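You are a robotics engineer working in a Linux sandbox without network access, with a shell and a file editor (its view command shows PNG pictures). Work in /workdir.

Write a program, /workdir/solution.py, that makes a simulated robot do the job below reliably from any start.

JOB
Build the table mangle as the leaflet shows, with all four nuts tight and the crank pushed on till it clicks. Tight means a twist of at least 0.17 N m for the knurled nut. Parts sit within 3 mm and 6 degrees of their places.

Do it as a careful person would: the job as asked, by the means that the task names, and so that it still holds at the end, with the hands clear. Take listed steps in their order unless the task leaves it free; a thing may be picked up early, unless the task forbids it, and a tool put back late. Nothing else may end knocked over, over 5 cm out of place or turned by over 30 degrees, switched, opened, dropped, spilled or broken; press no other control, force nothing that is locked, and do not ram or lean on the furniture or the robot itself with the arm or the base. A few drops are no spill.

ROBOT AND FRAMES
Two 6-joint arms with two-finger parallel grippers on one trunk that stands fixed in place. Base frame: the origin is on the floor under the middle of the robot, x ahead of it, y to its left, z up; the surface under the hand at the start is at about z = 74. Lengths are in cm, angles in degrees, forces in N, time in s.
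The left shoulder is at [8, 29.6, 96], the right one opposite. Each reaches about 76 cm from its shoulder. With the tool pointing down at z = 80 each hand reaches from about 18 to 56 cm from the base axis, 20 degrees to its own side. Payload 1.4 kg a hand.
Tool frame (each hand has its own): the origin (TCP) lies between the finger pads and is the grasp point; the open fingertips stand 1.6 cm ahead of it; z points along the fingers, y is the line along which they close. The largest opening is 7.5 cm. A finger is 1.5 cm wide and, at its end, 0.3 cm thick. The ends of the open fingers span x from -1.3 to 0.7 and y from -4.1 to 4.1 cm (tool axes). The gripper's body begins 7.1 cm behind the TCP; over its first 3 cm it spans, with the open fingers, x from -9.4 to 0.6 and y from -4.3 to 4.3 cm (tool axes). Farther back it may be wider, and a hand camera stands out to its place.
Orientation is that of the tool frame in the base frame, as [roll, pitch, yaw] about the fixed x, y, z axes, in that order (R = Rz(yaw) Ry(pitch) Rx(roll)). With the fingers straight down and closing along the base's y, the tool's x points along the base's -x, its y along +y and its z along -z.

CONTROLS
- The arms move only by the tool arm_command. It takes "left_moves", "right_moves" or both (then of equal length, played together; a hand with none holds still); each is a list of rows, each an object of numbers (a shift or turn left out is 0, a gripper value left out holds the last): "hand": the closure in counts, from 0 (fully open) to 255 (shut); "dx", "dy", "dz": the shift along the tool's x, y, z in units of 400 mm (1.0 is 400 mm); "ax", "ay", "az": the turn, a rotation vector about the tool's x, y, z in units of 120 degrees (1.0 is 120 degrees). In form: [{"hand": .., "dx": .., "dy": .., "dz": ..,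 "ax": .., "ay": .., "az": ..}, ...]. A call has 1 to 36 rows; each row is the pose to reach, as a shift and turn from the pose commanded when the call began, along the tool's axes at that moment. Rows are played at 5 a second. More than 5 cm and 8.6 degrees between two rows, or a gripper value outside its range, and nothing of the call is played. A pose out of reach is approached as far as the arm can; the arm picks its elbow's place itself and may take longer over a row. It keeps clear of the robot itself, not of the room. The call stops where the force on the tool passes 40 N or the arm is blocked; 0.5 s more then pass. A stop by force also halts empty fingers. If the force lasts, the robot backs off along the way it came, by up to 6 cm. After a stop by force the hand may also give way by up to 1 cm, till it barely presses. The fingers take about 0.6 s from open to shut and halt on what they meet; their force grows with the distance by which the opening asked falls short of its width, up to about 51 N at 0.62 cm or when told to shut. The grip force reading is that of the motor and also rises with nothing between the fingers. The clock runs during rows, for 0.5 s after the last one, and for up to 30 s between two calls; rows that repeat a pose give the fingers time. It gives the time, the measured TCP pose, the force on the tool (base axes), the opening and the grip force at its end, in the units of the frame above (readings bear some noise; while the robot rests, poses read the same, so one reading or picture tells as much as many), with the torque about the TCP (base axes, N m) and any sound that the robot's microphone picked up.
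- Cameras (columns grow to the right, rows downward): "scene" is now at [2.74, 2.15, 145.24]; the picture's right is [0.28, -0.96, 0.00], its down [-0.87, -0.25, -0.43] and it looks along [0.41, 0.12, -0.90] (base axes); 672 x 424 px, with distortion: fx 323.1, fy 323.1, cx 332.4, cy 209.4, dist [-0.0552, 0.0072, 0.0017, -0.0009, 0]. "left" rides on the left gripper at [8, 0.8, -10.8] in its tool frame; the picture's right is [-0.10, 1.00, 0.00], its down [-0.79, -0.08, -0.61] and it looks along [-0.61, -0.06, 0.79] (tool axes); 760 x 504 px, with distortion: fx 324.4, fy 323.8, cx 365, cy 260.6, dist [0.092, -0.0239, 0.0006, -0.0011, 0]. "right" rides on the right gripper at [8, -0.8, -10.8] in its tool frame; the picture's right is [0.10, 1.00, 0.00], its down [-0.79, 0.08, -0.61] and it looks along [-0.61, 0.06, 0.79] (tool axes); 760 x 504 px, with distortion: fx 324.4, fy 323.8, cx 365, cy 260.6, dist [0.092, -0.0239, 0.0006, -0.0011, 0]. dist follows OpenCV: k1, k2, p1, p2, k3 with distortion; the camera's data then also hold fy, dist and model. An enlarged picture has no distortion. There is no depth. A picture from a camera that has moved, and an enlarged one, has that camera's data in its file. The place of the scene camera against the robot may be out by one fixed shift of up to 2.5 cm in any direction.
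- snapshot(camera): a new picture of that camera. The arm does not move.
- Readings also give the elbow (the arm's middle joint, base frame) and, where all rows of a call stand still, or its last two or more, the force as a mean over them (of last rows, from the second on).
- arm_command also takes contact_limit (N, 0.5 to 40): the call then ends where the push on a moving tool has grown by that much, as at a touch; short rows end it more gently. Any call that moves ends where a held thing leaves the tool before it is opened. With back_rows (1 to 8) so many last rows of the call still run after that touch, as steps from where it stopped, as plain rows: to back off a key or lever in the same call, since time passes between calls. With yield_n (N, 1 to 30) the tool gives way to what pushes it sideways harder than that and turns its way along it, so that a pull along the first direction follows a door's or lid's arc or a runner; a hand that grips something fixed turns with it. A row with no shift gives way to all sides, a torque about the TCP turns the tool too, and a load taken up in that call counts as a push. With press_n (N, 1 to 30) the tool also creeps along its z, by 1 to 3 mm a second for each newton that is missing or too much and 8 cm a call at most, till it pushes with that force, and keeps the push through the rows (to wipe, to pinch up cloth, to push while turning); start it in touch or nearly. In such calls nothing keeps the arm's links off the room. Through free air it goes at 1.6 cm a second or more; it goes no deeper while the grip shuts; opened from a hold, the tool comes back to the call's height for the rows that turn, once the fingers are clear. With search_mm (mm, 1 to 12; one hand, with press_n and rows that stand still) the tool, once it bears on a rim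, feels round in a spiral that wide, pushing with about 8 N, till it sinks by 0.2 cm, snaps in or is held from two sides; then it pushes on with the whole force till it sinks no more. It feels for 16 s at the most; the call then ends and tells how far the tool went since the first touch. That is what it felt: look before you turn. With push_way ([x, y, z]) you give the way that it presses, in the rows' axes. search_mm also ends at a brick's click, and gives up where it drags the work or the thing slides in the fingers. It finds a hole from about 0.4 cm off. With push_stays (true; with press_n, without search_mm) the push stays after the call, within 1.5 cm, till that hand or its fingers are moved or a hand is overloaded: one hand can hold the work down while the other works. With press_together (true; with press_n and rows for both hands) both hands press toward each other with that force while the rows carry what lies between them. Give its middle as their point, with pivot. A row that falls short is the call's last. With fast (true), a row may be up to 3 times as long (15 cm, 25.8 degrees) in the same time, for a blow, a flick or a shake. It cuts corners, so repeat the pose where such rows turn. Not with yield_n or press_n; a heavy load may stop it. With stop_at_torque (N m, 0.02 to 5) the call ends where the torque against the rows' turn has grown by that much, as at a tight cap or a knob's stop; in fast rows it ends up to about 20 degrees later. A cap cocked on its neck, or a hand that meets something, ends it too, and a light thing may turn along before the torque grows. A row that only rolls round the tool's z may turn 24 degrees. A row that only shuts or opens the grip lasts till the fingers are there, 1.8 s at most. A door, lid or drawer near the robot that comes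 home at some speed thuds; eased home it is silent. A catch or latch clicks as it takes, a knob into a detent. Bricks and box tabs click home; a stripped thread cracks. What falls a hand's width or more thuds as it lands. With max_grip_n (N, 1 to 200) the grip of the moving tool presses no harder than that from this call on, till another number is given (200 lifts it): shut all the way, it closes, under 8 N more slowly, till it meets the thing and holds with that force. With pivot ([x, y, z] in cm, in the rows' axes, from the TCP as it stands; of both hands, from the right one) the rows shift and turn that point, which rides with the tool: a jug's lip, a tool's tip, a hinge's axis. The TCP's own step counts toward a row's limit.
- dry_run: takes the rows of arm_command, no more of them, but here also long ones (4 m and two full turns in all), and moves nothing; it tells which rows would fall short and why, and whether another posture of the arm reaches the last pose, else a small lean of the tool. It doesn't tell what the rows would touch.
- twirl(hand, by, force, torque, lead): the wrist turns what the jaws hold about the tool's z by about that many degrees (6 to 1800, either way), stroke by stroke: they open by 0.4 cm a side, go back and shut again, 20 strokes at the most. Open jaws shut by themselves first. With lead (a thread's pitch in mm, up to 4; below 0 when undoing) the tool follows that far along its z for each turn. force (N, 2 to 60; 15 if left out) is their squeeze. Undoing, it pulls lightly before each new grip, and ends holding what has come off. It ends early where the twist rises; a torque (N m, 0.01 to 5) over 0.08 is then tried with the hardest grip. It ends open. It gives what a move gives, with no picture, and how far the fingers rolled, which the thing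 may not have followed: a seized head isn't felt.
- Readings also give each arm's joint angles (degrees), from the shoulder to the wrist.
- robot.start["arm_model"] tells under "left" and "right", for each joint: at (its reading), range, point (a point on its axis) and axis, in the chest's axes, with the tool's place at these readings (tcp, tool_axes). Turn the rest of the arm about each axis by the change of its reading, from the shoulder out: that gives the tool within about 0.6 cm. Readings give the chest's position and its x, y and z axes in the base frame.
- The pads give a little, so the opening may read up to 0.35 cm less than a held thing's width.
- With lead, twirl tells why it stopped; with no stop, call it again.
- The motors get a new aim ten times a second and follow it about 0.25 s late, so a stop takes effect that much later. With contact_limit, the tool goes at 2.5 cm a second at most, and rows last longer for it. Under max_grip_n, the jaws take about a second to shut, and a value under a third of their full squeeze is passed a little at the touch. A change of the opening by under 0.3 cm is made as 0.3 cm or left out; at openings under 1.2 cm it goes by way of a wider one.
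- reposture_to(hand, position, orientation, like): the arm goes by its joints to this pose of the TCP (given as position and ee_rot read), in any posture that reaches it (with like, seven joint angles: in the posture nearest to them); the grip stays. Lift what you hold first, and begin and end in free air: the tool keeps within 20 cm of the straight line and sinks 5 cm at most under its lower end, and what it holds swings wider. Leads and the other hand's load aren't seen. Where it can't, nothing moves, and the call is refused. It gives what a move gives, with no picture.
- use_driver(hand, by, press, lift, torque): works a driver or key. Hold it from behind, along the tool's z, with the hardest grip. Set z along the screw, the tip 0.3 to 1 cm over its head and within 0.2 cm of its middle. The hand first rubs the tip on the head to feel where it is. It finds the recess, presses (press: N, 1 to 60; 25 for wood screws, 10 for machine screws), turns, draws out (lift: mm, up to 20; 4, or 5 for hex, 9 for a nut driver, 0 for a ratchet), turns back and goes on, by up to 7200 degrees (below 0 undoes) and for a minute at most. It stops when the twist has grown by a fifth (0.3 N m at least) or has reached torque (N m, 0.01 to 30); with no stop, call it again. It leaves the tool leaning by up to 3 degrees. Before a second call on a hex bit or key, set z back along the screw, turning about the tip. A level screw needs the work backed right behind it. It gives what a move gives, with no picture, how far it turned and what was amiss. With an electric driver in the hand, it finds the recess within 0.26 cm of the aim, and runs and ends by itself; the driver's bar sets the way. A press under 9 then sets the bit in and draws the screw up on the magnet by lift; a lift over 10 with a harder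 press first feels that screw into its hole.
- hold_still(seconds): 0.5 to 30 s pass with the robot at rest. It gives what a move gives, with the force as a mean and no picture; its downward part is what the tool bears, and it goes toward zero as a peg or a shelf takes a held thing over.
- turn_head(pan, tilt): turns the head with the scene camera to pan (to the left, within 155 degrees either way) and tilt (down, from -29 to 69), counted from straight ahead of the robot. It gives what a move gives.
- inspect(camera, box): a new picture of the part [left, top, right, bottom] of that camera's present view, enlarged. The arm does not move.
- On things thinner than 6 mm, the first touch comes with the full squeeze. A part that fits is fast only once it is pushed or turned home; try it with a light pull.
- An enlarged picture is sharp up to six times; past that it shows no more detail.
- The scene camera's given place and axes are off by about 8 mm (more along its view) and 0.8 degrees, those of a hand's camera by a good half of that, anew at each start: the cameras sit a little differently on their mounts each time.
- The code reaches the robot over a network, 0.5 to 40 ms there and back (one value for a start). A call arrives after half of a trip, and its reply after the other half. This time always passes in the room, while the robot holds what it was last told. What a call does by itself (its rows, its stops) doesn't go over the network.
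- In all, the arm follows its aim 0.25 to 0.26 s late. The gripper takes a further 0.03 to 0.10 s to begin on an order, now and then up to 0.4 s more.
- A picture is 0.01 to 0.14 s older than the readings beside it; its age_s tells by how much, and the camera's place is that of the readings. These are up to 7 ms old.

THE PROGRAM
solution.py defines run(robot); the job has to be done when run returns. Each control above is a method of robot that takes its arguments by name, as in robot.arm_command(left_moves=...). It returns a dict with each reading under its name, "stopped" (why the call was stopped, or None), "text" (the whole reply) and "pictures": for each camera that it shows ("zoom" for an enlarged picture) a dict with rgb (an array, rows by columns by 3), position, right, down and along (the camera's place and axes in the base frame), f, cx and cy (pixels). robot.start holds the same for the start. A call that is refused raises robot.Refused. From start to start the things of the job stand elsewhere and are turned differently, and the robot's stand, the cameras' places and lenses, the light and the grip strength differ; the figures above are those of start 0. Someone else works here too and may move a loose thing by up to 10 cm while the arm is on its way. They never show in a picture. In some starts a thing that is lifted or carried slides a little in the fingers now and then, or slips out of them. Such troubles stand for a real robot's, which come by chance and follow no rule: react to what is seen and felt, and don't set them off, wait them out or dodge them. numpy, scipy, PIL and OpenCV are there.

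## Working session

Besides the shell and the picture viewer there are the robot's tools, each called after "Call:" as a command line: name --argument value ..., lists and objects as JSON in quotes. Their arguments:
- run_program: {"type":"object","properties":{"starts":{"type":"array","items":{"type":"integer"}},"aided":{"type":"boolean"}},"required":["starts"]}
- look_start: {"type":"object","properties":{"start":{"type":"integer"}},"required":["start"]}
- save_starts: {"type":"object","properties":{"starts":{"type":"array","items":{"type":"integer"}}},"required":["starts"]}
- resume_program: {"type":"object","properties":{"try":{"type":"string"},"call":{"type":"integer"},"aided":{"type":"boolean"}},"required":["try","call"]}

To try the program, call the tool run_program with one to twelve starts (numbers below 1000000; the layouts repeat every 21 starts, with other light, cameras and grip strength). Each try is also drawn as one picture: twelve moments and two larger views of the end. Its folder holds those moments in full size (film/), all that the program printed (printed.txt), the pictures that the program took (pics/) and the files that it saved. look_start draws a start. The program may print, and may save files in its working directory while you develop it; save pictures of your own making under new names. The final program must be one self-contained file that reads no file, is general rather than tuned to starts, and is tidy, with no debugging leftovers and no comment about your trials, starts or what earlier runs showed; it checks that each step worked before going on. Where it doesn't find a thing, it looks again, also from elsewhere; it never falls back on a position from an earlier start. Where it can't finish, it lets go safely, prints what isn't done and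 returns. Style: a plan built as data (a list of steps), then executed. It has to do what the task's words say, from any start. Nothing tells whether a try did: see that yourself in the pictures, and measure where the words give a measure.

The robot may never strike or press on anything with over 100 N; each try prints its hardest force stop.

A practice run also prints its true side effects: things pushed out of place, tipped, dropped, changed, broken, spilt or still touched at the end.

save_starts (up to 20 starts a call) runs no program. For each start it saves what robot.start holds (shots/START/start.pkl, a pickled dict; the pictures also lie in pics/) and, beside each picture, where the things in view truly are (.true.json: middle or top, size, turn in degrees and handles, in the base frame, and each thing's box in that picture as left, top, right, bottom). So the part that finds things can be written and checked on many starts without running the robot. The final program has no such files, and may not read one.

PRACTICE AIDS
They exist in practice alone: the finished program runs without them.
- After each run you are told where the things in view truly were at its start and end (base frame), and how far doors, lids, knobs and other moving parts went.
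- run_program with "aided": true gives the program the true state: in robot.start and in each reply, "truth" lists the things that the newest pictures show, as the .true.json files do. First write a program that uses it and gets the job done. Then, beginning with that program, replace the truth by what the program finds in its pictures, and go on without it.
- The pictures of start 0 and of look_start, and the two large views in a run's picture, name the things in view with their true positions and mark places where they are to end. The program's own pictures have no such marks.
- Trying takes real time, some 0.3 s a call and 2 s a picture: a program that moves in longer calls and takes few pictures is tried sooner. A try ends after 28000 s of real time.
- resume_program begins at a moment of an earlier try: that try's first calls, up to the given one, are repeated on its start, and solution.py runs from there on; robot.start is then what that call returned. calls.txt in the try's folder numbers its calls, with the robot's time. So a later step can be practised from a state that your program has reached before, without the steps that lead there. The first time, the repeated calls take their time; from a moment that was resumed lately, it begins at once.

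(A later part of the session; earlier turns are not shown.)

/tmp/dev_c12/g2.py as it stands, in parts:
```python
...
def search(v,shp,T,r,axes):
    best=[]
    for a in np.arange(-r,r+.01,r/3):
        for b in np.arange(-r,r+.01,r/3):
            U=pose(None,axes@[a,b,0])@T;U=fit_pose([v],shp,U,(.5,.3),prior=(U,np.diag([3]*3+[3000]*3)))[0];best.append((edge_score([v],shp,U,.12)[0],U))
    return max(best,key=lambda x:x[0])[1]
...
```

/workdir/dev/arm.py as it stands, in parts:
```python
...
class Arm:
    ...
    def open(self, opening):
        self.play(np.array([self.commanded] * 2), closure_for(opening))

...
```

```bash
cd /workdir; grep -h -E 'held spring|legs spring|ERR spring|gripped spring|verify.*|refine spring' runs/04[34]_*/log.txt | grep spring | sed 's/-0\.00/0/g; s/0\.00/0/g; s/ 0\./ ./g; s/-0\./-./g; s/\[0\./[./g' | grep -v -E 'refine' | cut -c1-90 | awk '/legs/{n=0} {n++; if(n<=6) print}' | head -120
```

```text
c135 legs spring 1 3.46 right leans .01 0 [32.40 -.86 75.30] [46.00 -35.00 74.00]
c143 gripped spring 1.61 59.60 [0 -.02 .07 .20 .07 -.02]
c147 held spring .70 [-.01 0 -.05 .01 -.07 0] #24
c585 legs spring 1 3.02 left leans 0 -.42 [44.96 4.27 75.30] [32.76 11.11 90.44]
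c593 gripped spring 1.65 57.90 [-.20 .01 -.13 -.06 .18 .14]
c598 held spring .69 [0 0 .24 0 -.19 0] #198
c599   ERR spring [0 -.07 .05] tilt .26 [0, 0]
c603 held spring .67 [.06 -.02 .16 -.05 -.37 -.03] #201
c604   ERR spring [0 -.16 .01] tilt .24 [1, 0]
c616 legs spring 1 3.02 left leans 0 -.22 [29.79 -15.67 76.23] [44.46 33.23 90.61]
c629 legs spring 1 3.02 left leans 0 -.22 [29.88 -15.62 76.23] [44.46 33.23 90.61]
c639 legs spring 2 22.28 right leans -30 60 [14.82 -55.94 74.88] [48.00 9.00 74.00]
c665 legs spring 1 3.02 left leans 0 -.22 [29.79 -15.67 76.23] [44.46 33.23 90.61]
c677 gripped spring 1.60 58.10 [.03 .03 -.01 .06 -.16 -.15]
c683 held spring .53 [-.18 0 .06 -.01 .16 0] #219
c684   ERR spring [0 .01 -.01] tilt .45 [2, 0]
c688 held spring .58 [-.10 0 .01 -.01 -.39 0] #222
c689   ERR spring [-.10 .05 0] tilt .15 [2, 1]
c515 legs spring 1 3.62 right leans 30 29.74 [27.09 -22.59 76.23] [39.19 8.83 90.45]
c523 gripped spring 1.60 53.40 [-.03 -.04 -.07 .05 -.13 .18]
c530 held spring .57 [-.01 0 .15 .01 .13 0] #196
c531   ERR spring [-.05 .22 -.04] tilt .57 [0, 0]
c535 held spring .55 [.03 .01 .05 .04 .16 -.05] #199
c536   ERR spring [-.04 .25 -.01] tilt .58 [0, 0]
c548 legs spring 1 3.98 left leans 23.00 23.12 [36.23 -3.49 75.30] [43.53 33.29 90.30]
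c560 gripped spring 1.63 53.50 [-.10 -.10 -.02 -.21 .08 .30]
c565 held spring .56 [.05 0 .08 0 -.08 0] #210
c566   ERR spring [.08 .03 .03] tilt .36 [2, 0]
c570 held spring .61 [.06 -.01 .05 .03 -.48 .01] #213
c571   ERR spring [.03 .01 .09] tilt .25 [2, 1]
c110 legs spring 1 3.47 right leans 0 0 [46.23 -.05 75.30] [53.00 -37.00 74.00]
c120 gripped spring 1.56 50.20 [-.05 -.01 -.06 -.06 -.18 .13]
c124 held spring .49 [.09 0 .08 0 .18 0] #21
c539 legs spring 1 3.25 right leans 23.00 22.79 [55.30 -28.36 75.30] [41.11 5.72 90.51]
c548 gripped spring 1.64 50.30 [-.24 -.10 -.05 .04 -.06 -.13]
c555 held spring .43 [.07 0 .21 .02 .05 -.01] #183
c556   ERR spring [.06 .10 .05] tilt .25 [0, 0]
c560 held spring .48 [.03 0 .28 .01 -.01 0] #186
c561   ERR spring [0 .10 .09] tilt .27 [0, 1]
c578 legs spring 2 15.13 right leans 23.00 23.00 [53.00 -37.00 75.30] [32.00 -2.00 74.00]
c587 gripped spring 1.56 50.80 [-.05 .06 -.08 0 -.09 -.12]
c592 held spring .54 [.02 0 .07 0 .09 0] #201
c595 legs spring 1 3.26 left leans 23.00 22.96 [32.00 -2.00 75.30] [43.37 30.53 90.46]
c606 gripped spring 1.56 50.80 [-.05 -.07 .02 .09 -.17 .04]
c611 held spring .49 [-.06 0 -.07 -.02 .17 .01] #204
c612   ERR spring [.02 .06 -.05] tilt .26 [0, 3]
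c616 held spring .69 [-.14 0 .06 .09 .38 .05] #207
c617   ERR spring [.03 .10 -.02] tilt .45 [0, 3]
c518 legs spring 1 3.60 right leans 30 29.72 [40.83 -37.93 75.30] [40.32 6.61 90.48]
c527 gripped spring 1.56 52.40 [-.01 .12 .12 -.04 .04 -.16]
c535 held spring .61 [-.13 0 .02 0 -.05 0] #176
c536   ERR spring [.04 -.10 .06] tilt .60 [0, 0]
c540 held spring .66 [-.10 -.01 -.11 .02 -.02 -.07] #179
c541   ERR spring [-.05 .01 .13] tilt .67 [0, 0]
c558 legs spring 2 20.27 right leans 50 50 [70.02 -7.95 75.30] [56.00 8.00 74.00]
c567 gripped spring 1.63 52.40 [-.10 .07 -.10 .02 .07 .07]
c572 held spring .58 [.06 0 .08 0 -.07 0] #194
c575 legs spring 1 3.26 left leans 23.00 22.75 [56.00 8.00 75.30] [45.00 31.13 90.20]
c587 gripped spring 1.63 51.90 [.01 .02 -.03 .01 -.05 -.05]
c592 held spring .50 [-.10 0 .02 0 .05 0] #197
c593   ERR spring [-.06 -.03 .16] tilt .41 [1, 3]
c597 held spring .58 [-.16 0 .10 .08 -.28 -.05] #200
c598   ERR spring [-.01 -.08 .09] tilt .17 [0, 3]
c574 legs spring 1 3.25 right leans 23.00 22.86 [37.96 -29.56 75.30] [36.97 4.51 90.50]
c582 gripped spring 1.66 57.70 [.10 -.03 -.01 .01 .30 .15]
c589 held spring .51 [-.42 0 -.20 0 -.30 0] #196
c590   ERR spring [-.17 .58 .13] tilt .18 [0, 0]
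c596 held spring .53 [-.56 0 .51 0 -.35 .01] #199
c597   ERR spring [-.05 -.03 .19] tilt .34 [0, 0]
c629 legs spring 1 10.69 left leans 50 49.61 [22.48 -35.97 75.30] [48.22 26.82 90.32]
c642 gripped spring 1.64 58.30 [-.13 -.08 0 -.08 -.02 -.09]
c649 held spring .56 [.03 0 .05 .01 .02 0] #224
c650   ERR spring [-.06 .75 -.04] tilt .86 [2, 0]
c654 held spring .57 [-.08 .02 .27 .19 .38 -.08] #227
c655   ERR spring [-.11 .52 -.05] tilt .26 [2, 1]
c671 legs spring 2 20.74 left leans -30 60 [33.00 30 74.88] [33.00 30 74.00]
c682 legs spring 2 20.75 left leans -30 60 [31.56 30.78 74.88] [31.00 30 74.00]
c690 gripped spring 1.55 58.40 [0 .05 -.08 -.24 -.08 -.07]
c695 held spring .55 [.11 0 .17 0 .08 0] #242
c698 legs spring 1 3.28 left leans 23.00 23.18 [31.00 30 75.30] [48.22 26.91 90.37]
c706 gripped spring 1.55 57.60 [.06 .01 -.11 .01 .06 -.02]
c711 held spring .54 [-.09 0 .25 -.01 -.06 0] #245
c712   ERR spring [-.01 .18 .07] tilt .39 [2, 0]
c716 held spring .57 [0 .04 .07 -.05 -.31 0] #248
c717   ERR spring [-.07 .12 .11] tilt .59 [2, 0]
c127 legs spring 1 3.55 right leans 0 0 [42.23 1.80 75.30] [38.00 -42.00 74.00]
c137 gripped spring 1.54 51.90 [-.02 .04 .05 .13 -.06 .17]
c142 held spring .46 [.06 0 -.02 0 .06 0] #24
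c646 legs spring 1 3.25 right leans 23.00 22.83 [38.00 -42.00 75.30] [35.19 2.04 90.55]
c654 gripped spring 1.54 51.70 [-.08 -.08 .05 .03 -.17 -.17]
c660 held spring .48 [-.18 0 -.03 0 .16 0] #176
c661   ERR spring [.04 .14 .06] tilt .75 [0, 1]
c665 held spring .52 [-.22 .02 .12 -.02 .56 .05] #179
c666   ERR spring [.06 .02 0] tilt .32 [0, 0]
c678 legs spring 1 3.26 left leans 23.00 22.82 [48.98 -.50 75.30] [43.72 25.51 90.42]
c691 gripped spring 1.54 52.00 [-.02 -.01 .18 -.05 0 -.06]
c696 held spring .51 [-.04 0 -.13 0 -.01 0] #190
c697   ERR spring [-.01 .15 .15] tilt .10 [0, 3]
c701 held spring .57 [-.03 -.02 -.14 -.03 -.36 -.05] #193
c702   ERR spring [.05 .11 .14] tilt .30 [0, 3]
c555 legs spring 1 3.64 left leans 30.01 29.93 [57.57 2.59 75.30] [28.57 61.42 90.51]
c563 gripped spring 1.54 51.40 [-.09 .09 .09 -.12 .18 .24]
c569 held spring .44 [-.05 0 -.08 -.01 -.18 0] #257
c570   ERR spring [-.12 -.27 -.08] tilt .23 [0, 0]
c574 held spring .52 [-.13 -.07 .08 .02 -.14 -.07] #260
c575   ERR spring [.08 -.22 .16] tilt .32 [0, 0]
c587 legs spring 1 7.14 left leans 45.00 44.96 [66.40 8.91 75.30] [44.87 42.69 90.49]
c596 gripped spring 1.62 51.10 [-.09 -.04 .06 .11 -.06 .18]
c602 held spring .52 [-.02 0 .10 -.01 .06 .01] #272
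c603   ERR spring [-.01 -.02 .02] tilt .63 [1, 1]
c607 held spring .45 [.02 -.02 -.07 .01 .18 .01] #275
c607 held spring .43 [-.02 0 -.06 .01 .18 0] #276
c545 legs spring 1 3.56 left leans 23.00 23.01 [34.90 2.11 76.23] [43.42 15.80 90.54]
c553 gripped spring 1.64 53.80 [-.02 0 .12 -.10 .13 .01]
c558 held spring .50 [-.16 0 -.23 0 -.13 0] #183
c559   ERR spring [.04 .11 .15] tilt .57 [0, 0]
c563 held spring .53 [-.32 -.02 .08 .03 -.28 -.05] #186
c564   ERR spring [.07 -.04 .15] tilt .41 [1, 0]
c581 legs spring 1 10.51 left leans 50 49.74 [48.95 -23.31 75.30] [44.66 40.77 90.47]
c606 legs spring 1 10.55 left leans 50 49.74 [48.97 -23.33 75.30] [44.66 40.77 90.47]
```

```bash
cd /workdir; grep -E 'STEP|TROUBLE|FAILED|END|TRUE [a-z]' runs/044_start38/log.txt | sed 's/-0\.00/0/g; s/0\.00/0/g' | cut -c1-110 | awk '{k=$2$3$4$5$6$7$8; if(k!=p) print; p=k}' | grep -v 'TRUE knurled' | head -90; head -12 runs/044_start38/log.txt | cut -c1-200
```

```text
c2 TROUBLE no free way for the right arm
c124 STEP 0 set_up frame
c165 STEP 1 fit drip pan
c207 TROUBLE the drip pan does not sit in its place
c294   TRUE drip pan [0.18 0.51 2.90] 1.00 tilt 0 [1.90 3.90]
c295 STEP 2 fit wooden bearing
c333   TRUE wooden bearing [12.54 0.10 6.70] 179.00 tilt 0 [5.60 7.80]
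c334 STEP 3 fit wooden bearing
c372   TRUE wooden bearing [12.54 0.10 6.70] 179.00 tilt 0 [5.60 7.80]
c372   TRUE wooden bearing [-12.47 -0.02 6.70] 0 tilt 0 [5.60 7.80]
c373 STEP 4 fit drive roller
c377 TROUBLE the drive roller is no longer where it was
c398 TROUBLE the drive roller has been moved
c441   TRUE drive roller [1.35 0.02 8.20] 90 tilt 90 [5.30 11.00]
c442 STEP 5 fit top roller
c474   TRUE top roller [0.07 0.08 13.10] -90 tilt 90 [10.60 15.70]
c475 STEP 6 fit brass bearing
c511   TRUE brass bearing [12.47 0.02 15.60] 0 tilt 0 [13.50 17.70]
c512 STEP 7 fit brass bearing
c554   TRUE brass bearing [12.47 0.02 15.60] 0 tilt 0 [13.50 17.70]
c554   TRUE brass bearing [-12.55 0.04 15.60] -180 tilt 2 [13.50 17.80]
c555 STEP 8 fit spring
c586   TRUE coil spring [12.54 0.10 17.80] 52.00 tilt 1 [16.50 19.10]
c587 STEP 9 fit spring
c643   TRUE coil spring [12.54 0.10 17.80] 52.00 tilt 1 [16.50 19.10]
c643   TRUE coil spring [-12.49 0.26 17.80] 32.00 tilt 3 [16.50 19.20]
c644 STEP 10 fit top rail
c680   TRUE top rail [-0.07 -0.08 21.20] 0 tilt 0 [19.30 23.10]
c681 STEP 11 fit knurled nut
c713 STEP 12 tighten knurled nut
c779 STEP 13 fit knurled nut
c818 STEP 14 tighten knurled nut
c885 STEP 15 fit knurled nut
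c892 TROUBLE the knurled nut is no longer where it was
c929 STEP 16 tighten knurled nut
c944 TROUBLE the nut is not to be made out on its stud
c1031 STEP 17 fit knurled nut
c1063 STEP 18 tighten knurled nut
c1131 STEP 19 fit feed board
c1163   TRUE feed board [0.07 7.09 9.00] 0 tilt 0 [8.40 9.60]
c1164 STEP 20 fit feed board
c1200 TROUBLE no free way for the left arm
c1218   TRUE feed board [0.07 7.09 9.00] 0 tilt 0 [8.40 9.60]
c1218   TRUE feed board [-0.01 -7.02 9.80] 1.00 tilt 3 [8.40 11.20]
c1219 STEP 21 fit crank
c1219 TROUBLE the crank is out of reach
c1258 TROUBLE no grip is to be had on the crank
c1293 TROUBLE the crank is no longer where it was
c1308 TROUBLE no grip is to be had on the crank
c1308 FAILED 21 no grip is to be had on the crank
c1309   TRUE drive roller [1.41 0.10 8.20] 90 tilt 90 [5.30 11.00]
c1309   TRUE top roller [0 0 13.10] 90 tilt 90 [10.20 16.00]
c1310 STEP 22 click crank
c1310 TROUBLE no grip is to be had on the crank
c1310 FAILED 22 no grip is to be had on the crank
c1311   TRUE drive roller [1.41 0.10 8.20] 90 tilt 90 [5.30 11.00]
c1311   TRUE top roller [0 0 13.10] 90 tilt 90 [10.20 16.00]
c1312 STEP 23 centre drive roller
c1319   TRUE drive roller [1.41 0.10 8.20] 90 tilt 90 [5.30 11.00]
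c1319   TRUE top roller [0 0 13.10] 90 tilt 90 [10.20 16.00]
c1320 STEP 24 hang crank
c1320 FAILED 24 Traceback (most recent call last):
c1321   TRUE drive roller [1.41 0.10 8.20] 90 tilt 90 [5.30 11.00]
c1321   TRUE top roller [0 0 13.10] 90 tilt 90 [10.20 16.00]
c1322 STEP 25 centre drive roller
c1328   TRUE drive roller [1.41 0.10 8.20] 90 tilt 90 [5.30 11.00]
c1328   TRUE top roller [0 0 13.10] 90 tilt 90 [10.20 16.00]
c1334   TRUE mangle frame [0 0 10.70] -180 tilt 0 [0 21.40]
c1334   TRUE drip pan [0.18 0.51 2.90] 1.00 tilt 0 [1.90 3.90]
c1334   TRUE drive roller [1.41 0.10 8.20] 90 tilt 90 [5.30 11.00]
c1334   TRUE top roller [0 0 13.10] 90 tilt 90 [10.20 16.00]
c1334   TRUE wooden bearing [12.54 0.10 6.70] -180 tilt 0 [5.60 7.80]
c1334   TRUE brass bearing [12.47 0.02 15.60] 0 tilt 2 [13.50 17.80]
c1334   TRUE coil spring [12.46 0.16 17.80] 52.00 tilt 2 [16.50 19.10]
c1334   TRUE feed board [0.07 7.09 9.00] 0 tilt 0 [8.40 9.60]
c1334   TRUE wooden bearing [-12.48 0.12 6.70] 0 tilt 0 [5.60 7.80]
c1334   TRUE brass bearing [-12.55 0.04 15.60] -180 tilt 2 [13.50 17.80]
c1334   TRUE coil spring [-12.49 0.26 17.80] 32.00 tilt 2 [16.50 19.10]
c1334   TRUE feed board [-0.01 -7.02 9.80] 1.00 tilt 3 [8.40 11.20]
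c1334   TRUE top rail [0 0 21.20] 0 tilt 0 [19.30 23.10]
c1334 END real=3894
c2 TROUBLE no free way for the right arm
c17 large frame 0.71 0.71 0.71 0.70
c17 large leaflet 0.75 0.56 0.38 0.33
c17 large feed board 0.83 0.83 0.83 0.81
c17 large peg board 0.80 0.80 0.80 0.55
c17 large top rail 0.63 0.63 0.26 0.22
c17 large frame 0.70 0.70 0.70 0.69
c17 large leaflet 0.75 0.75 0.61 0.32
c17 large top rail 0.75 0.75 0.40 0.31
c17 large drive roller 0.36 0.35 0.32 0.22
c17 large top roller 0.05 0.00 0.00 0.00
c17 large feed board 0.81 0.81 0.81 0.79
```

```bash
cd /workdir; W=170 ./L 044_start38 1180 1312 ' (sided|room|rest|side|frame|ERR|held|refine|missing|small) ' | head -60; W=170 ./L 044_start38 373 400 ' (sided|room|rest|side|frame|ERR|held) ' | head -20;  head -30 runs/044_start38/log.txt | tail -19| cut -c1-200
```

```text
c1183 align feed board 2.70 .28 [-.03 .15 2.81 -.64 .34 -.21] 
c1187 align feed board 1.85 .11 [.01 .09 1.90 -.24 .31 -.31] 
c1188 lower .95 [.05 -.07 1.05 .07 -.12 .01] [-2.40 -.10 1.10]
c1189 lower .58 [.04 -.08 .76 .16 -.22 -.05] [-1.30 -.20 .70]
c1191 in? [.18 -.03 .76 .09 2.88 .22]
c1195 fitted feed board .83 [.07 -.06 .73 -.14 2.92 .38] #500
c1195 verify .83 (1.44 .12 2.95)
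c1200 fitted feed board .83 [.02 .06 .53 -.83 1.99 .43] #503
c1200 verify .83 (1.04 .08 2.20)
c1200 poke left .54 [-.38 .07 -.92] [.92 -.08 -.38] 2.00
c1200 TROUBLE no free way for the left arm
c1204 fitted feed board .75 [.19 -.03 .81 .22 -.30 1.04] #506
c1204 verify .75 (0.89 .19 1.11)
c1208 fitted feed board .67 [.03 .04 .54 -.43 1.66 .49] #509
c1208 verify .67 (0.96 .07 1.78)
c1208 poke left .78 [-.01 -.01 -1.00] [.98 .21 -.01] 2.00
c1208 TROUBLE no free way for the left arm
c1213 fitted feed board .80 [-.03 .01 .72 -1.01 2.56 .69] #512
c1213 verify .80 (1.38 .02 2.84)
c1217 fitted feed board .82 [.04 .11 .31 -.85 .95 .14] #515
c1217 verify .82 (0.58 .13 1.28)
c1218   TRUE feed board [.07 7.09 9.00] 0 tilt 0 [8.40 9.60]
c1218   TRUE feed board [-.01 -7.02 9.80] 1.00 tilt 3 [8.40 11.20]
c1219 STATE 20 t=2138 real=3625
c1219 STEP 21 fit crank
c1219 TROUBLE the crank is out of reach
c1232 small
c1235 small
c1235 TROUBLE the crank is out of reach
c1247 small
c1250 small
c1250 nudge crank .73 left [-3.46 -2.00 0] [6.87 2.66 .50] [.17 .34 -.93]
c1253 confirm crank .35 .73
c1257 nudged [-3.34 -1.64 -.08] [2.10 2.00 2.30]
c1258 TROUBLE no grip is to be had on the crank
c1271 small
c1274 small
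c1274 legs crank 2 17.54 left leans 25.00 25.00 [9.06 86.40 75.58] [-.72 71.84 75.28]
c1277 confirm crank .69 1.00
c1282 gripped crank 2.52 51.20 [-.07 .01 .12 .08 -.09 .17]
c1287 REPLY arm_command {'contact_limit': 16.0} t: 2241.4 | stops so far: 1, the hardest at 40 N | stopped in row 8 (left hand): the force on the tool changed by as much 
c1289 legs crank 1 7.68 left leans 5.00 4.59 [4.00 69.00 75.28] [26.54 64.04 82.36]
c1293 confirm crank .11 1.00
c1293 TROUBLE the crank is no longer where it was
c1305 small
c1308 small
c1308 TROUBLE no grip is to be had on the crank
c1308 TROUBLE no grip is to be had on the crank
c1308 TROUBLE no grip is to be had on the crank
c1308 TROUBLE no grip is to be had on the crank
c1308 TROUBLE no grip is to be had on the crank
c1308 FAILED 21 no grip is to be had on the crank
c1309   TRUE drive roller [1.41 .10 8.20] 90 tilt 90 [5.30 11.00]
c1309   TRUE top roller [0 0 13.10] 90 tilt 90 [10.20 16.00]
c1310 STATE 21 t=2283 real=3836
c1310 STEP 22 click crank
c1310 TROUBLE no grip is to be had on the crank
c1310 TROUBLE no grip is to be had on the crank
c1310 TROUBLE no grip is to be had on the crank
c1310 TROUBLE no grip is to be had on the crank
c373 STATE 3 t=643 real=1047
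c373 STEP 4 fit drive roller
c373 legs drive roller 2 11.03 left leans 30.05 30 [27.40 86.72 77.39] [42.70 67.79 76.50]
c377 refine drive roller 0 [-.87 0 0] 2.49 #161
c377 confirm drive roller 0 .49
c377 TROUBLE the drive roller is no longer where it was
c389 small
c389 missing drive roller #162
c392 small
c392 missing drive roller #163
c395 small
c395 missing #164
c395 legs drive roller 1 .03 left leans 0 .17 [15.83 62.54 77.47] [36.69 52.05 82.22]
c398 refine drive roller .84 [2.20 2.04 -.05] .38 #165
c398 confirm drive roller .87 .38
c398 TROUBLE the drive roller has been moved
c398 legs drive roller 1 .04 left leans .25 .17 [18.04 64.57 77.42] [36.69 52.05 82.22]
c17 large feed board 0.81 0.81 0.81 0.79
c17 large peg board 0.82 0.82 0.82 0.77
c17 large drip pan 0.11 0.04 0.01 0.00
c17 large crank 0.34 0.32 0.32 0.29
c17 map frame leaflet top rail drive roller feed board feed board peg board crank #1
c25 sight left frame 0.60 (1.83 1.01) #2
c28 sight left frame 0.60 (0.93 1.27) #3
c31 sight left peg board 0.78 (0.46 1.21) #4
c36 sight left drive roller 0.15 (2.22 6.71) #5
c40 sight left frame 0.55 (0.35 0.56) #6
c44 sight left peg board 0.70 (0.23 2.75) #7
c47 sight left peg board 0.77 (0.10 0.70) #8
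c52 sight left drive roller 0.11 (1.95 4.02) #9
c56 sight left feed board 0.88 (0.20 0.78) #10
c59 sight left top rail 0.65 (0.17 1.98) #11
c62 sight left feed board 0.78 (0.36 1.10) #12
c73 sight right frame 0.63 (1.62 4.26) #13
c76 sight right frame 0.65 (0.21 0.29) #14
c79 sight right peg board 0.71 (0.39 0.37) #15
```

View /workdir/runs/044_start38/dbg/001.jpg

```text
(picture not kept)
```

```bash
cd /workdir; for r in runs/043_* runs/044_*; do echo "== $r"; awk '/STEP 1 /{on=1} /STEP 2 /{on=0} on' $r/log.txt | grep -E 'legs|rocked|in\?|verify|TRUE drip|ERR|align' | sed 's/-0\.00/0/g; s/0\.00/0/g; s/ 0\./ ./g; s/-0\./-./g; s/\[0\./[./g; s/drip pan //; s/sag.*//' | awk '/align|ERR/{if($2=="ERR")e=$0; else a=$0; next} /rocked/{if(e)print e; e=""} {print}' | cut -c1-90 | head -24; done
```

```text
== runs/043_start30
c350 legs 1 3.22 left leans 15.00 15.00 [34.86 66.55 75.00] [38.20 18.02 75.40]
c382   ERR [.18 .05 .38] tilt .38 [1]
c384 rocked [.10 -.40 .43 -.87 -.37 .05] [-3.20 .20 18.00]
c396   ERR [.11 .07 .02] tilt .41 [1]
c398 rocked [-.20 -.33 .26 -.74 .74 .13] [-4.40 2.10 13.90]
c400 in? [-.19 -.28 .66 -.84 .88 .03]
c400   ERR [.13 .05 .26] tilt 1.26 [2]
c406 rocked [-.01 -.28 .43 -.45 -.40 -.15] [-5.00 2.20 21.60]
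c412 rocked [.14 -.11 .40 -.06 -.32 -.34] [-3.00 1.30 20.80]
c420   ERR [.23 .13 .31] tilt .56 [1]
c424 rocked [.08 -.16 .41 -.32 -.46 -.32] [-3.10 0 23.40]
c430 rocked [.15 -.24 .47 -.80 -.37 -.36] [-2.00 -.90 20]
c436 rocked [.13 -.36 .44 -.13 -.55 -.16] [1.30 0 19.80]
c442 rocked [.06 -.28 .45 -.31 -.57 -.42] [-1.30 -.90 17.00]
c454   ERR [.26 .12 .33] tilt .55 [1]
c458 rocked [.34 -.31 .49 -.42 -1.45 -.37] [-1.80 -.80 23.30]
c464 rocked [.25 -.28 .52 -.41 -.96 -.58] [-1.70 -1.40 21.10]
c470 rocked [.27 -.39 .55 -1.17 -.86 -.22] [-2.30 -.90 22.60]
c476 rocked [.16 -.25 .57 -.70 -.55 -.17] [-1.70 -.20 19.40]
c488   ERR [.25 .11 .31] tilt .70 [0]
c492 rocked [.20 -.32 .51 -.19 -1.37 -.36] [-1.30 -.30 19.50]
c498 rocked [.16 -.27 .53 -.47 -.89 -.27] [-2.50 -.80 24.10]
c504 rocked [.27 -.18 .56 -.47 -.79 -.57] [-2.50 .10 20.80]
c510 rocked [.31 -.33 .51 -.47 -.99 -.57] [-3.90 -1.70 25.40]
== runs/043_start32
c268 legs 1 .90 left leans .01 0 [38.28 64.28 75.00] [45.66 18.01 75.40]
== runs/043_start33
c237 legs 1 .60 left leans 0 0 [39.22 68.28 75.00] [38.51 22.29 75.40]
c262   ERR [-.30 .01 0] tilt .15 [2]
c264 rocked [-.23 -.04 .13 -.09 1.59 -.11] [-3.90 0 12.40]
c266 in? [-.25 .06 .28 .02 .31 -.54]
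c274   ERR [-.32 -.04 .04] tilt .25 [2]
c276 rocked [-.20 -.13 -.03 -.33 .94 .32] [-1.70 .20 5.60]
c278 in? [-.23 -.07 .03 -.24 -.67 -.12]
c282 verify .63 (0.16 .09 .64)
c283   TRUE [.14 -.04 2.40] 0 tilt 0 [1.40 3.40]
== runs/043_start37
c149 legs 1 .60 left leans .01 0 [30.52 64.71 75.00] [41.23 20.92 75.40]
c174 legs 1 .90 left leans 0 0 [32.00 66.00 75.00] [41.23 20.92 75.40]
c196 legs 1 3.11 left leans -15.00 -15.00 [31.00 65.00 75.00] [41.23 20.92 75.40]
c218 legs 1 3.48 left leans 19.98 20 [29.00 69.76 74.97] [41.23 20.92 75.40]
c243   ERR [-.04 .02 0] tilt .53 [0]
c245 rocked [-.06 -.18 -.04 -.04 .85 .32] [-3.00 1.50 7.60]
c247 in? [.03 -.07 -.03 .04 -.40 .02]
c251 verify .62 (0.13 .04 1.35)
c252   TRUE [.02 -.10 2.40] 0 tilt 0 [1.40 3.40]
== runs/044_start22
c233 legs 1 3.65 left leans 20.01 20 [45.66 63.50 75.00] [42.21 18.08 75.40]
c256 legs 1 3.70 left leans 20.01 20 [45.69 63.55 74.94] [42.21 18.08 75.40]
c284   ERR [.02 .01 .01] tilt .44 [1]
c286 rocked [-.21 .10 .43 .46 1.01 .35] [-5.10 1.00 17.10]
c288 in? [.06 .13 .51 .42 -.39 .24]
c292 verify .62 (0.28 .01 1.25)
c293   TRUE [0 0 2.60] -180 tilt 5 [1.40 3.90]
== runs/044_start23
c368 legs 1 10.05 left leans 44.99 45.00 [35.85 81.15 74.99] [42.19 38.70 75.40]
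c393   ERR [-.02 -.11 .18] tilt .46 [1]
c395 rocked [.34 -.26 .15 -.39 -1.80 .49] [-4.20 -1.10 9.70]
c397 in? [.14 -.29 .54 -.30 .57 .89]
c401 verify .49 (0.68 .13 .55)
c405 verify .50 (0.99 .07 .71)
c409 verify .53 (0.76 .15 .91)
c409 legs 1 .71 left leans -.22 -.13 [42.56 38.52 77.05] [42.41 38.52 75.38]
c434   ERR [-.05 0 -.01] tilt .46 [5]
c436 rocked [-.11 -.18 .04 -.03 .51 .27] [-3.30 -.60 4.30]
c438 in? [-.03 .02 .14 .04 -.23 .15]
c442 verify .65 (0.04 .05 .53)
c443   TRUE [0 0 2.40] 0 tilt 0 [1.40 3.40]
== runs/044_start26
c198 legs 1 .91 left leans .07 0 [42.56 65.11 75.00] [42.63 18.84 75.40]
c224   ERR [.13 -.06 .04] tilt .47 [0]
c226 rocked [-.08 -.07 .21 -.36 -.26 -.04] [-2.90 .10 12.40]
c228 in? [-.25 -.06 .30 -.64 -1.32 -.22]
c232 verify .60 (0.42 .07 .69)
c236 verify .53 (0.38 .13 2.22)
c237   TRUE [.10 .02 2.60] 0 tilt 5 [1.40 3.90]
== runs/044_start27
c206 legs 1 .60 left leans -.01 0 [27.81 72.50 74.99] [42.88 27.67 75.40]
c230   ERR [-.08 .01 -.02] tilt .50 [0]
c232 rocked [-.16 -.22 -.06 -.32 1.05 .11] [-2.60 -.20 5.10]
c234 in? [-.05 -.07 -.03 -.16 .12 -.09]
c238 verify .65 (0.02 .04 .29)
c239   TRUE [.11 -.09 2.40] -180 tilt 0 [1.40 3.40]
== runs/044_start28
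c227 legs 1 .60 left leans -.01 0 [32.11 58.06 75.00] [42.47 15.72 75.40]
c253   ERR [-.25 .06 .08] tilt .66 [1]
c255 rocked [-.35 .06 .37 .16 2.43 -.55] [-4.10 -.60 11.30]
c257 in? [-.08 .13 .54 .26 -1.36 -.84]
c261 verify .51 (0.40 .11 1.38)
c262   TRUE [.18 .09 2.90] -1.00 tilt 0 [1.90 3.90]
== runs/044_start31
c304 legs 1 1.40 left leans .02 0 [37.57 56.95 75.00] [39.34 13.85 75.40]
c328   ERR [.02 -.11 .04] tilt .56 [1]
c330 rocked [-.11 -.09 -.10 .18 .88 0] [-4.90 .70 7.40]
c332 in? [.02 -.03 .06 .37 -.43 .01]
c336 verify .58 (0.01 .01 .23)
c337   TRUE [-.09 -.04 2.40] -179.00 tilt 0 [1.40 3.40]
== runs/044_start38
c165 legs 1 .60 left leans 0 0 [-8.73 75.42 74.99] [36.73 52.21 75.40]
c191   ERR [-.11 .15 .22] tilt .47 [1]
c193 rocked [-.34 .40 .55 .38 1.84 -.73] [-1.90 4.50 17.60]
c195 in? [-.06 .34 .72 .06 -.67 -.48]
c199 verify .49 (0.46 .09 1.41)
c203 verify .46 (0.44 .07 1.48)
c207 verify .45 (0.47 .08 1.57)
c207 legs 1 .85 left leans -.95 .04 [36.76 52.22 76.59] [36.80 52.28 75.33]
c230   ERR [-.11 .13 .13] tilt .46 [3]
c232 rocked [-.29 .15 .24 .78 1.94 -.32] [.90 3.40 12.20]
c234 in? [-.08 .17 .38 .65 1.42 -.30]
c238 verify .52 (0.44 .05 1.53)
c242 verify .45 (0.52 .04 1.67)
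c246 verify .43 (0.48 .05 1.64)
c246 legs 1 .89 left leans .62 .19 [36.82 52.13 76.64] [36.78 52.09 75.31]
c283   ERR [-.12 .13 .21] tilt .67 [3]
c287 rocked [-.21 .52 .47 .66 1.63 .07] [-3.00 2.70 20.80]
c289 in? [.07 .53 .65 .37 -1.07 .48]
c293 verify .49 (0.35 .23 1.45)
c294   TRUE [.18 .51 2.90] 1.00 tilt 0 [1.90 3.90]
== runs/044_start40
c246 legs 1 4.88 left leans -25.00 -25.00 [33.67 80.07 75.00] [43.95 28.22 75.40]
c268 legs 1 3.43 left leans -20 -20 [34.86 78.22 74.99] [43.95 28.22 75.40]
c290 legs 1 1.05 left leans 0 .19 [38.00 71.00 75.00] [44.10 28.19 75.33]
c313   ERR [-.09 .04 -.01] tilt .15 [0]
c315 rocked [-.11 .03 -.06 .10 .82 .16] [-3.80 -1.00 4.80]
c317 in? [-.03 -.05 .03 .09 -.23 .06]
c321 verify .61 (0.11 .07 .32)
c322   TRUE [0 -.10 2.40] -180 tilt 0 [1.40 3.40]
```

```bash
cd /workdir; for r in 22 26 28 31 40; do echo "== $r"; awk '/STEP 22 /{on=1} on' runs/044_start$r/log.txt | grep -E 'STEP|float|swing|TRUE (drive|top r[o]|crank)|TROUBLE|poke |fitted crank' | sed 's/-0\.00/0/g; s/0\.00/0/g; s/ 0\./ ./g; s/-0\./-./g; s/\[0\./[./g; s/ tilt.*//; s/roller //; s/#.*//' | awk '/TRUE/{printf "%s ", substr($0,index($0,"TRUE")+5); t=1; next} {if(t)print ""; t=0; print}' | cut -c1-125 | head -42; echo; done
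```

```text
== 22
c2068 STEP 22 click crank
c2068 poke right .38 [-.98 .12 -.13] [-.15 -.96 .23] 2.00
c2098 fitted crank .52 [-.22 .02 .04 0 .25 -.18] 
drive [1.00 -.01 8.20] 90 top [-.20 -.02 13.10] -91.00 
c2100 STEP 23 centre drive roller
c2106 float .70 [-.44 .03 8.21] 
c2106 float .81 [-.23 .02 13.17] 
c2106 poke left 1.38 [.84 .36 -.40] [.35 .19 .92] .44
c2128 float .73 [.12 -.01 8.20] 
c2128 float .79 [.32 0 13.15] 
c2128 poke right .34 [-.99 .14 -.10] [-.16 -.98 .16] .32
c2151 float .59 [-.13 0 8.20] 
c2151 float .78 [.39 0 13.15] 
c2151 poke right .33 [-.98 .18 -.12] [-.21 -.94 .27] .54
c2174 float .44 [-.32 0 8.21] 
c2174 float .70 [-.29 0 13.16] 
c2174 poke left 1.33 [.84 .41 -.36] [.42 -.06 .91] .32
c2195 float .74 [-.18 .03 8.21] 
c2195 float .80 [-.18 .01 13.17] 
drive [1.30 .01 8.20] 90 top [-.10 -.01 13.10] -91.00 
c2197 STEP 24 hang crank
c2205 fitted crank .51 [.05 .04 .10 0 -.09 .33] 
c2205 swing 10.78
c2205 poke right 4.58 [-.54 -.43 -.72] [-.78 -.05 .62] 1.07
c2230 fitted crank .55 [.04 -.04 .02 0 -.06 -.10] 
c2230 swing -5.19
c2230 poke right 1.78 [0 .84 -.54] [.48 -.47 -.74] .52
c2252 fitted crank .60 [.05 -.06 .06 0 .29 -.57] 
c2252 swing -3.89
c2252 poke right 1.81 [-.26 .82 -.51] [.52 -.32 -.79] .54
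c2274 fitted crank .55 [.05 -.06 .08 0 -.06 .15] 
c2274 swing 3.94
c2274 poke right 4.66 [-.78 -.35 -.53] [.56 0 -.83] .39
c2300 fitted crank .57 [.06 -.07 .05 0 .06 -.52] 
c2300 swing -4.58
c2300 poke right 1.90 [-.13 .81 -.56] [.56 -.41 -.72] .46
c2314 TROUBLE a part does not stay where it is pushed
c2322 fitted crank .55 [.04 -.01 .05 0 -.11 -.51] 
c2322 swing -4.36
c2322 poke right 1.89 [.06 .84 -.54] [.08 -.54 -.84] .43
c2345 fitted crank .57 [.06 -.03 .06 0 .21 -.27] 
c2345 swing 4.10

== 26
c1422 STEP 22 click crank
c1422 poke right .45 [-.99 .08 -.15] [-.13 -.93 .34] 2.00
c1451 fitted crank .51 [-.22 -.10 .11 0 -.18 .63] 
drive [1.02 -.01 8.20] 90 top [-.31 .04 13.10] -90 
c1453 STEP 23 centre drive roller
c1458 float .64 [-.40 0 8.20] 
c1458 float .70 [-.37 0 13.16] 
c1458 poke left 1.46 [.78 .55 -.29] [.30 .09 .95] .40
c1480 float .67 [-.28 .01 8.22] 
c1480 float .78 [-.23 .01 13.15] 
c1480 poke left 1.61 [.81 .50 -.29] [.33 .02 .94] .43
c1480 TROUBLE no free way for the left arm
c1485 float .61 [-.26 -.01 8.20] 
c1485 float .73 [-.23 -.01 13.15] 
c1485 poke left 1.72 [.75 .55 -.35] [.11 .42 .90] .26
c1485 TROUBLE no free way for the left arm
c1490 float .68 [-.26 .02 8.22] 
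c1490 float .79 [-.21 .01 13.15] 
c1490 poke left 1.55 [.78 .54 -.32] [.15 .33 .93] .26
c1490 TROUBLE no free way for the left arm
c1495 float .69 [-.27 .01 8.21] 
c1495 float .77 [-.26 0 13.16] 
c1495 poke left 1.70 [.79 .47 -.39] [.53 -.21 .82] .27
c1516 float .62 [-.13 .01 8.21] 
c1516 float .79 [-.14 0 13.16] 
drive [1.31 .05 8.20] 90 top [-.12 .08 13.10] -90 
c1518 STEP 24 hang crank
c1523 fitted crank .29 [.02 -.07 .03 -.01 .46 2.42] 
c1523 TROUBLE the crank is not to be made out
c1527 fitted crank .51 [.04 -.07 .01 0 -1.10 -.17] 
c1527 swing 7.58
c1527 poke right 4.23 [-.41 -.37 -.83] [-.78 -.32 .53] .75
c1552 fitted crank .45 [.06 -.07 .04 -.02 1.27 1.72] 
c1552 swing -8.23
c1552 poke left 2.24 [.25 .76 -.60] [-.90 -.04 -.43] .82
c1552 TROUBLE no free way for the left arm
c1556 fitted crank .46 [.14 -.10 .08 0 .39 -.88] 
c1556 swing -5.31
c1556 poke right 2.20 [-.38 .75 -.54] [.71 -.14 -.69] .53
c1580 fitted crank .49 [.04 -.07 0 0 -.88 -.48] 
c1580 swing .38
drive [1.33 -.05 8.20] 90 top [-.10 -.02 13.10] 90 

== 28
c3250 STEP 22 click crank
c3250 poke right 1.20 [-.91 -.22 -.36] [.01 -.86 .51] 2.00
c3278 fitted crank .46 [-.22 -.01 .18 0 -.09 -1.27] 
drive [1.12 .01 8.20] 90 top [-.22 0 13.10] -90 
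c3280 STEP 23 centre drive roller
c3286 float .69 [-.45 .02 8.22] 
c3286 float .80 [-.26 0 13.17] 
c3286 poke left 2.16 [.69 .57 -.43] [.20 .42 .88] .45
c3310 float .71 [-.16 0 8.21] 
c3310 float .77 [.03 -.01 13.15] 
drive [1.34 .01 8.20] 90 top [.13 -.04 13.10] -90 
c3312 STEP 24 hang crank
c3317 fitted crank .50 [.18 -.13 .19 0 -.62 -.24] 
c3317 swing 12.02
c3317 poke right 2.03 [-.65 -.70 -.30] [.75 -.66 -.05] 1.20
c3343 fitted crank .50 [.02 -.09 -.01 0 -.81 -.16] 
c3343 swing -4.25
c3343 TROUBLE no hand gets to where it has to press
c3347 fitted crank .52 [.04 -.11 -.05 0 -1.20 .48] 
c3347 swing -5.43
c3347 TROUBLE no hand gets to where it has to press
c3351 fitted crank .56 [.01 -.11 -.06 .01 -1.20 .56] 
c3351 swing -5.31
c3351 TROUBLE no hand gets to where it has to press
c3355 fitted crank .49 [.04 -.13 -.03 0 -1.10 .36] 
c3355 swing -5.05
c3355 TROUBLE no hand gets to where it has to press
c3359 fitted crank .52 [.03 -.06 -.01 -.01 -.95 -1.02] 
c3359 swing -3.98
c3359 poke left 2.84 [.35 .77 -.53] [-.70 -.16 -.70] .40
c3377 fitted crank .58 [.06 .01 .01 0 .27 -1.07] 
c3377 swing -2.45
drive [1.34 .01 8.20] -90 top [.13 -.04 13.10] 90 
c3379 STEP 25 centre drive roller
c3385 float .66 [-.21 .02 8.21] 
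c3385 float .61 [.05 0 13.15] 
c3385 poke left 2.28 [.63 .74 -.21] [.75 -.52 .42] .21
c3385 TROUBLE no free way for the left arm
c3390 float .67 [-.15 .01 8.21] 
c3390 float .78 [.03 0 13.15] 
drive [1.34 .01 8.20] -90 top [.13 -.04 13.10] 90 drive [1.34 .01 8.20] -90 top [.13 -.04 13.10] 90 

== 31
c1360 STEP 22 click crank
c1360 poke right 1.02 [-.94 -.13 -.32] [-.01 -.91 .41] 2.00
c1390 fitted crank .53 [-.24 -.03 .11 0 .30 -.53] 
drive [1.04 .08 8.20] 91.00 top [-.26 .12 13.10] -90 
c1392 STEP 23 centre drive roller
c1398 float .62 [-.39 -.02 8.19] 
c1398 float .62 [-.35 .01 13.16] 
c1398 poke left 1.67 [.79 .46 -.41] [.28 .32 .90] .39
c1398 TROUBLE no free way for the left arm
c1403 float .69 [-.41 -.01 8.19] 
c1403 float .68 [-.38 0 13.16] 
c1403 poke left 1.57 [.78 .55 -.30] [-.16 .64 .75] .41
c1403 TROUBLE no free way for the left arm
c1408 float .63 [-.42 -.02 8.18] 
c1408 float .70 [-.38 0 13.16] 
c1408 poke left 1.51 [.81 .49 -.33] [-.11 .66 .74] .42
c1408 TROUBLE no free way for the left arm
c1413 float .53 [-.40 -.01 8.19] 
c1413 float .29 [-.21 .01 13.16] 
c1413 TROUBLE the end of the top is not to be made out
c1418 float .66 [-.38 -.01 8.19] 
c1418 float .68 [-.35 0 13.15] 
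c1418 poke left 1.68 [.74 .59 -.33] [.40 .01 .92] .38
c1439 float .66 [.08 -.01 8.20] 
c1439 float .73 [.13 0 13.16] 
drive [1.58 .07 8.20] 91.00 top [.19 .07 13.10] -90 
c1441 STEP 24 hang crank
c1446 fitted crank .49 [.22 .02 -.09 .01 -1.44 .92] 
c1446 swing 6.50
c1446 poke right 3.01 [-.59 -.64 -.49] [.80 -.56 -.22] .65
c1467 fitted crank .53 [.24 -.06 .01 .01 -1.18 .71] 
c1467 swing -4.07
c1467 TROUBLE no hand gets to where it has to press
c1471 fitted crank .57 [.24 -.06 .08 0 -.12 -.11] 
c1471 swing -2.67
drive [1.58 .07 8.20] -92.00 top [.19 .07 13.20] 91.00 
c1473 STEP 25 centre drive roller
c1479 float .68 [.09 .01 8.21] 
c1479 float .72 [.14 .01 13.17] 
drive [1.58 .07 8.20] -92.00 top [.19 .07 13.20] 91.00 drive [1.58 .07 8.20] -92.00 top [.19 .07 13.20] 91.00 

== 40
c1549 STEP 22 click crank
c1549 poke right .35 [-.98 .14 -.12] [-.16 -.95 .26] 2.00
c1578 fitted crank .48 [-.21 -.06 .01 .01 -1.35 .46] 
drive [1.00 .03 8.20] 90 top [-.10 -.10 13.10] -90 
c1580 STEP 23 centre drive roller
c1586 float .62 [-.41 .01 8.21] 
c1586 float .71 [-.15 -.02 13.13] 
c1586 poke left 1.94 [.72 .57 -.39] [.33 .21 .92] .41
c1606 float .67 [-.29 .01 8.22] 
c1606 float .79 [-.04 -.03 13.14] 
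c1606 poke left 2.00 [.72 .62 -.30] [.68 -.58 .44] .44
c1606 TROUBLE no free way for the left arm
c1611 float .69 [-.28 0 8.21] 
c1611 float .76 [-.02 -.01 13.14] 
c1611 poke left 2.05 [.73 .53 -.43] [.62 -.27 .73] .28
c1611 TROUBLE no free way for the left arm
c1616 float .70 [-.29 .02 8.22] 
c1616 float .81 [-.04 -.04 13.14] 
c1616 poke left 1.98 [.71 .58 -.40] [.35 .20 .91] .29
c1636 float .68 [-.27 .01 8.21] 
c1636 float .80 [-.02 -.03 13.13] 
c1636 poke left 2.01 [.71 .65 -.25] [.70 -.65 .29] .42
c1636 TROUBLE no free way for the left arm
c1641 float .67 [-.26 .01 8.21] 
c1641 float .78 [-.01 -.03 13.13] 
c1641 poke left 2.14 [.72 .51 -.47] [.55 0 .84] .26
c1659 float .67 [-.21 0 8.21] 
c1659 float .77 [.03 -.03 13.13] 
c1659 poke left 1.85 [.78 .52 -.36] [-.24 .77 .59] .36
c1659 TROUBLE no free way for the left arm
c1664 float .69 [-.23 0 8.21] 
c1664 float .74 [.03 -.02 13.14] 
c1664 poke left 1.78 [.77 .53 -.34] [-.24 .74 .62] .23
c1664 TROUBLE no free way for the left arm
c1670 float .62 [-.18 .01 8.20] 
c1670 float .60 [.03 -.02 13.14] 
drive [1.30 .05 8.20] 90 top [.10 -.10 13.10] -90 
c1672 STEP 24 hang crank
c1676 fitted crank .44 [.05 -.07 .14 0 -.78 -.21] 
c1676 swing 10.86
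c1676 poke right 6.83 [-.79 -.33 -.52] [.54 .04 -.84] 1.08
c1699 fitted crank .43 [0 -.05 .02 .01 .54 -1.16] 
```

```bash
cd /workdir/dev; grep -n -A20 'def poke_for' job.py; cd ..; python3 - <<'E'
import glob,re,collections
d=collections.defaultdict(list)
for f in sorted(glob.glob('runs/04[0-4]_*/log.txt')):
    k=None
    for l in open(f):
        m=re.search(r'fitted (\D+?) [\d.]+ \[',l)
        if m:k=m.group(1)
        m=re.search(r' verify ([\d.]+) \((\S+) (\S+) (\S+)\)',l)
        if m and float(m.group(1))>.4: d[k].append(tuple(map(float,m.groups()[1:])))
import numpy as np
for k,v in d.items():
    v=np.array(v);print(k,len(v),'z',np.sort(v[:,0])[[0,len(v)//2]],np.sort(v[:,0])[-9:],'side',np.sort(v[:,1])[-4:],'tilt',np.sort(v[:,2])[-4:])
E
```

```text
213:    def poke_for(self, spot, way, relief, n=12000):
214-        """The cost, the arm and the tool's pose that suit best to press on a spot with the shut fingertips.
215-
216-        The spot, the way of the push and the pose are given in the frame's coordinates."""
217-        F, options = self.frame.T, []
218-        pointing = unit(way + 0.7 * self.rng.normal(size=(n, 3)))
219-        poses = fingertip_poses(np.array(spot), pointing[pointing @ way > 0], self.rng)
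220-        for arm in self.arms:
221-            T = poses[arm.joints(F @ poses)[1] > 6][:500]
222-            q, room = arm.joints(np.array([F @ shift(*-way * length) @ T for length in np.linspace(0.8, POKE_RUN_UP, 3)]))
223-            ok = (room.min(0) > 4) & arm.free(q, relief, 0, 0.3, shy=False).all(0)
224-            give = np.abs(arm.strain(F @ T[ok], F[:3, :3] @ way * 25)).max(-1, initial=0)
225-            cost = give / 5 + 0.2 * np.maximum(0, 6 + give - room[:, ok].min(0)) + 2 * (1 - T[ok, :3, 2] @ way)
226-            options += [(c, arm, U) for c, U in zip(cost, T[ok])]
227-        return min(options, key=lambda o: o[0], default=(np.inf, None, None))
228-
229-    def poke(self, spot, way, most, depth=2.):
230-        """Presses on a spot of the assembly harder and harder, till something clicks or the fingertips have gone some depth."""
231-        cost, arm, T = self.poke_for(spot, way, self.relief())
232-        if arm is None:
233-            raise NoGrip('no hand gets to where it has to press')
drip pan 23 z [0.01 0.38] [0.44 0.44 0.46 0.47 0.48 0.52 0.68 0.76 0.99] side [0.13 0.13 0.15 0.23] tilt [1.57 1.64 1.67 2.22]
wooden bearing 23 z [-0.03  0.09] [0.12 0.13 0.14 0.14 0.15 0.16 0.17 0.26 0.52] side [0.1  0.1  0.15 0.18] tilt [1.63 1.78 2.03 2.13]
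drive roller 9 z [0.   0.06] [0.   0.03 0.04 0.05 0.06 0.07 0.1  0.12 0.18] side [0.07 0.08 0.13 0.14] tilt [0.24 0.28 0.33 0.37]
crank 15 z [-0.22  0.62] [-0.02  0.62  0.66  0.67  0.7   0.72  0.81  0.86  1.2 ] side [0.22 0.22 0.26 0.3 ] tilt [1.59 3.51 3.78 4.58]
top roller 8 z [0.07 0.12] [0.07 0.09 0.1  0.11 0.12 0.23 0.24 0.48] side [0.11 0.11 0.14 0.15] tilt [0.21 0.23 0.31 0.92]
brass bearing 15 z [-0.1   0.01] [0.01 0.01 0.02 0.04 0.04 0.05 0.05 0.06 0.37] side [0.08 0.08 0.1  0.11] tilt [1.22 1.24 1.3  1.46]
spring 15 z [-0.1  -0.05] [-0.05 -0.05 -0.04 -0.04 -0.02 -0.01  0.    0.03  0.21] side [0.1  0.11 0.13 0.16] tilt [0.48 0.51 0.77 0.86]
top rail 8 z [0.12 0.29] [0.12 0.19 0.25 0.27 0.29 0.35 0.38 0.4 ] side [0.13 0.13 0.14 0.16] tilt [0.81 0.83 1.24 1.26]
knurled nut 33 z [-0.27  0.02] [0.05 0.05 0.05 0.06 0.07 0.08 0.16 0.16 0.2 ] side [0.13 0.14 0.15 0.19] tilt [1.47 1.76 1.9  2.17]
feed board 23 z [-0.05  0.11] [0.56 0.58 0.89 0.96 1.03 1.04 1.38 1.44 1.71] side [0.12 0.13 0.19 0.21] tilt [2.2  2.84 2.95 3.83]
```

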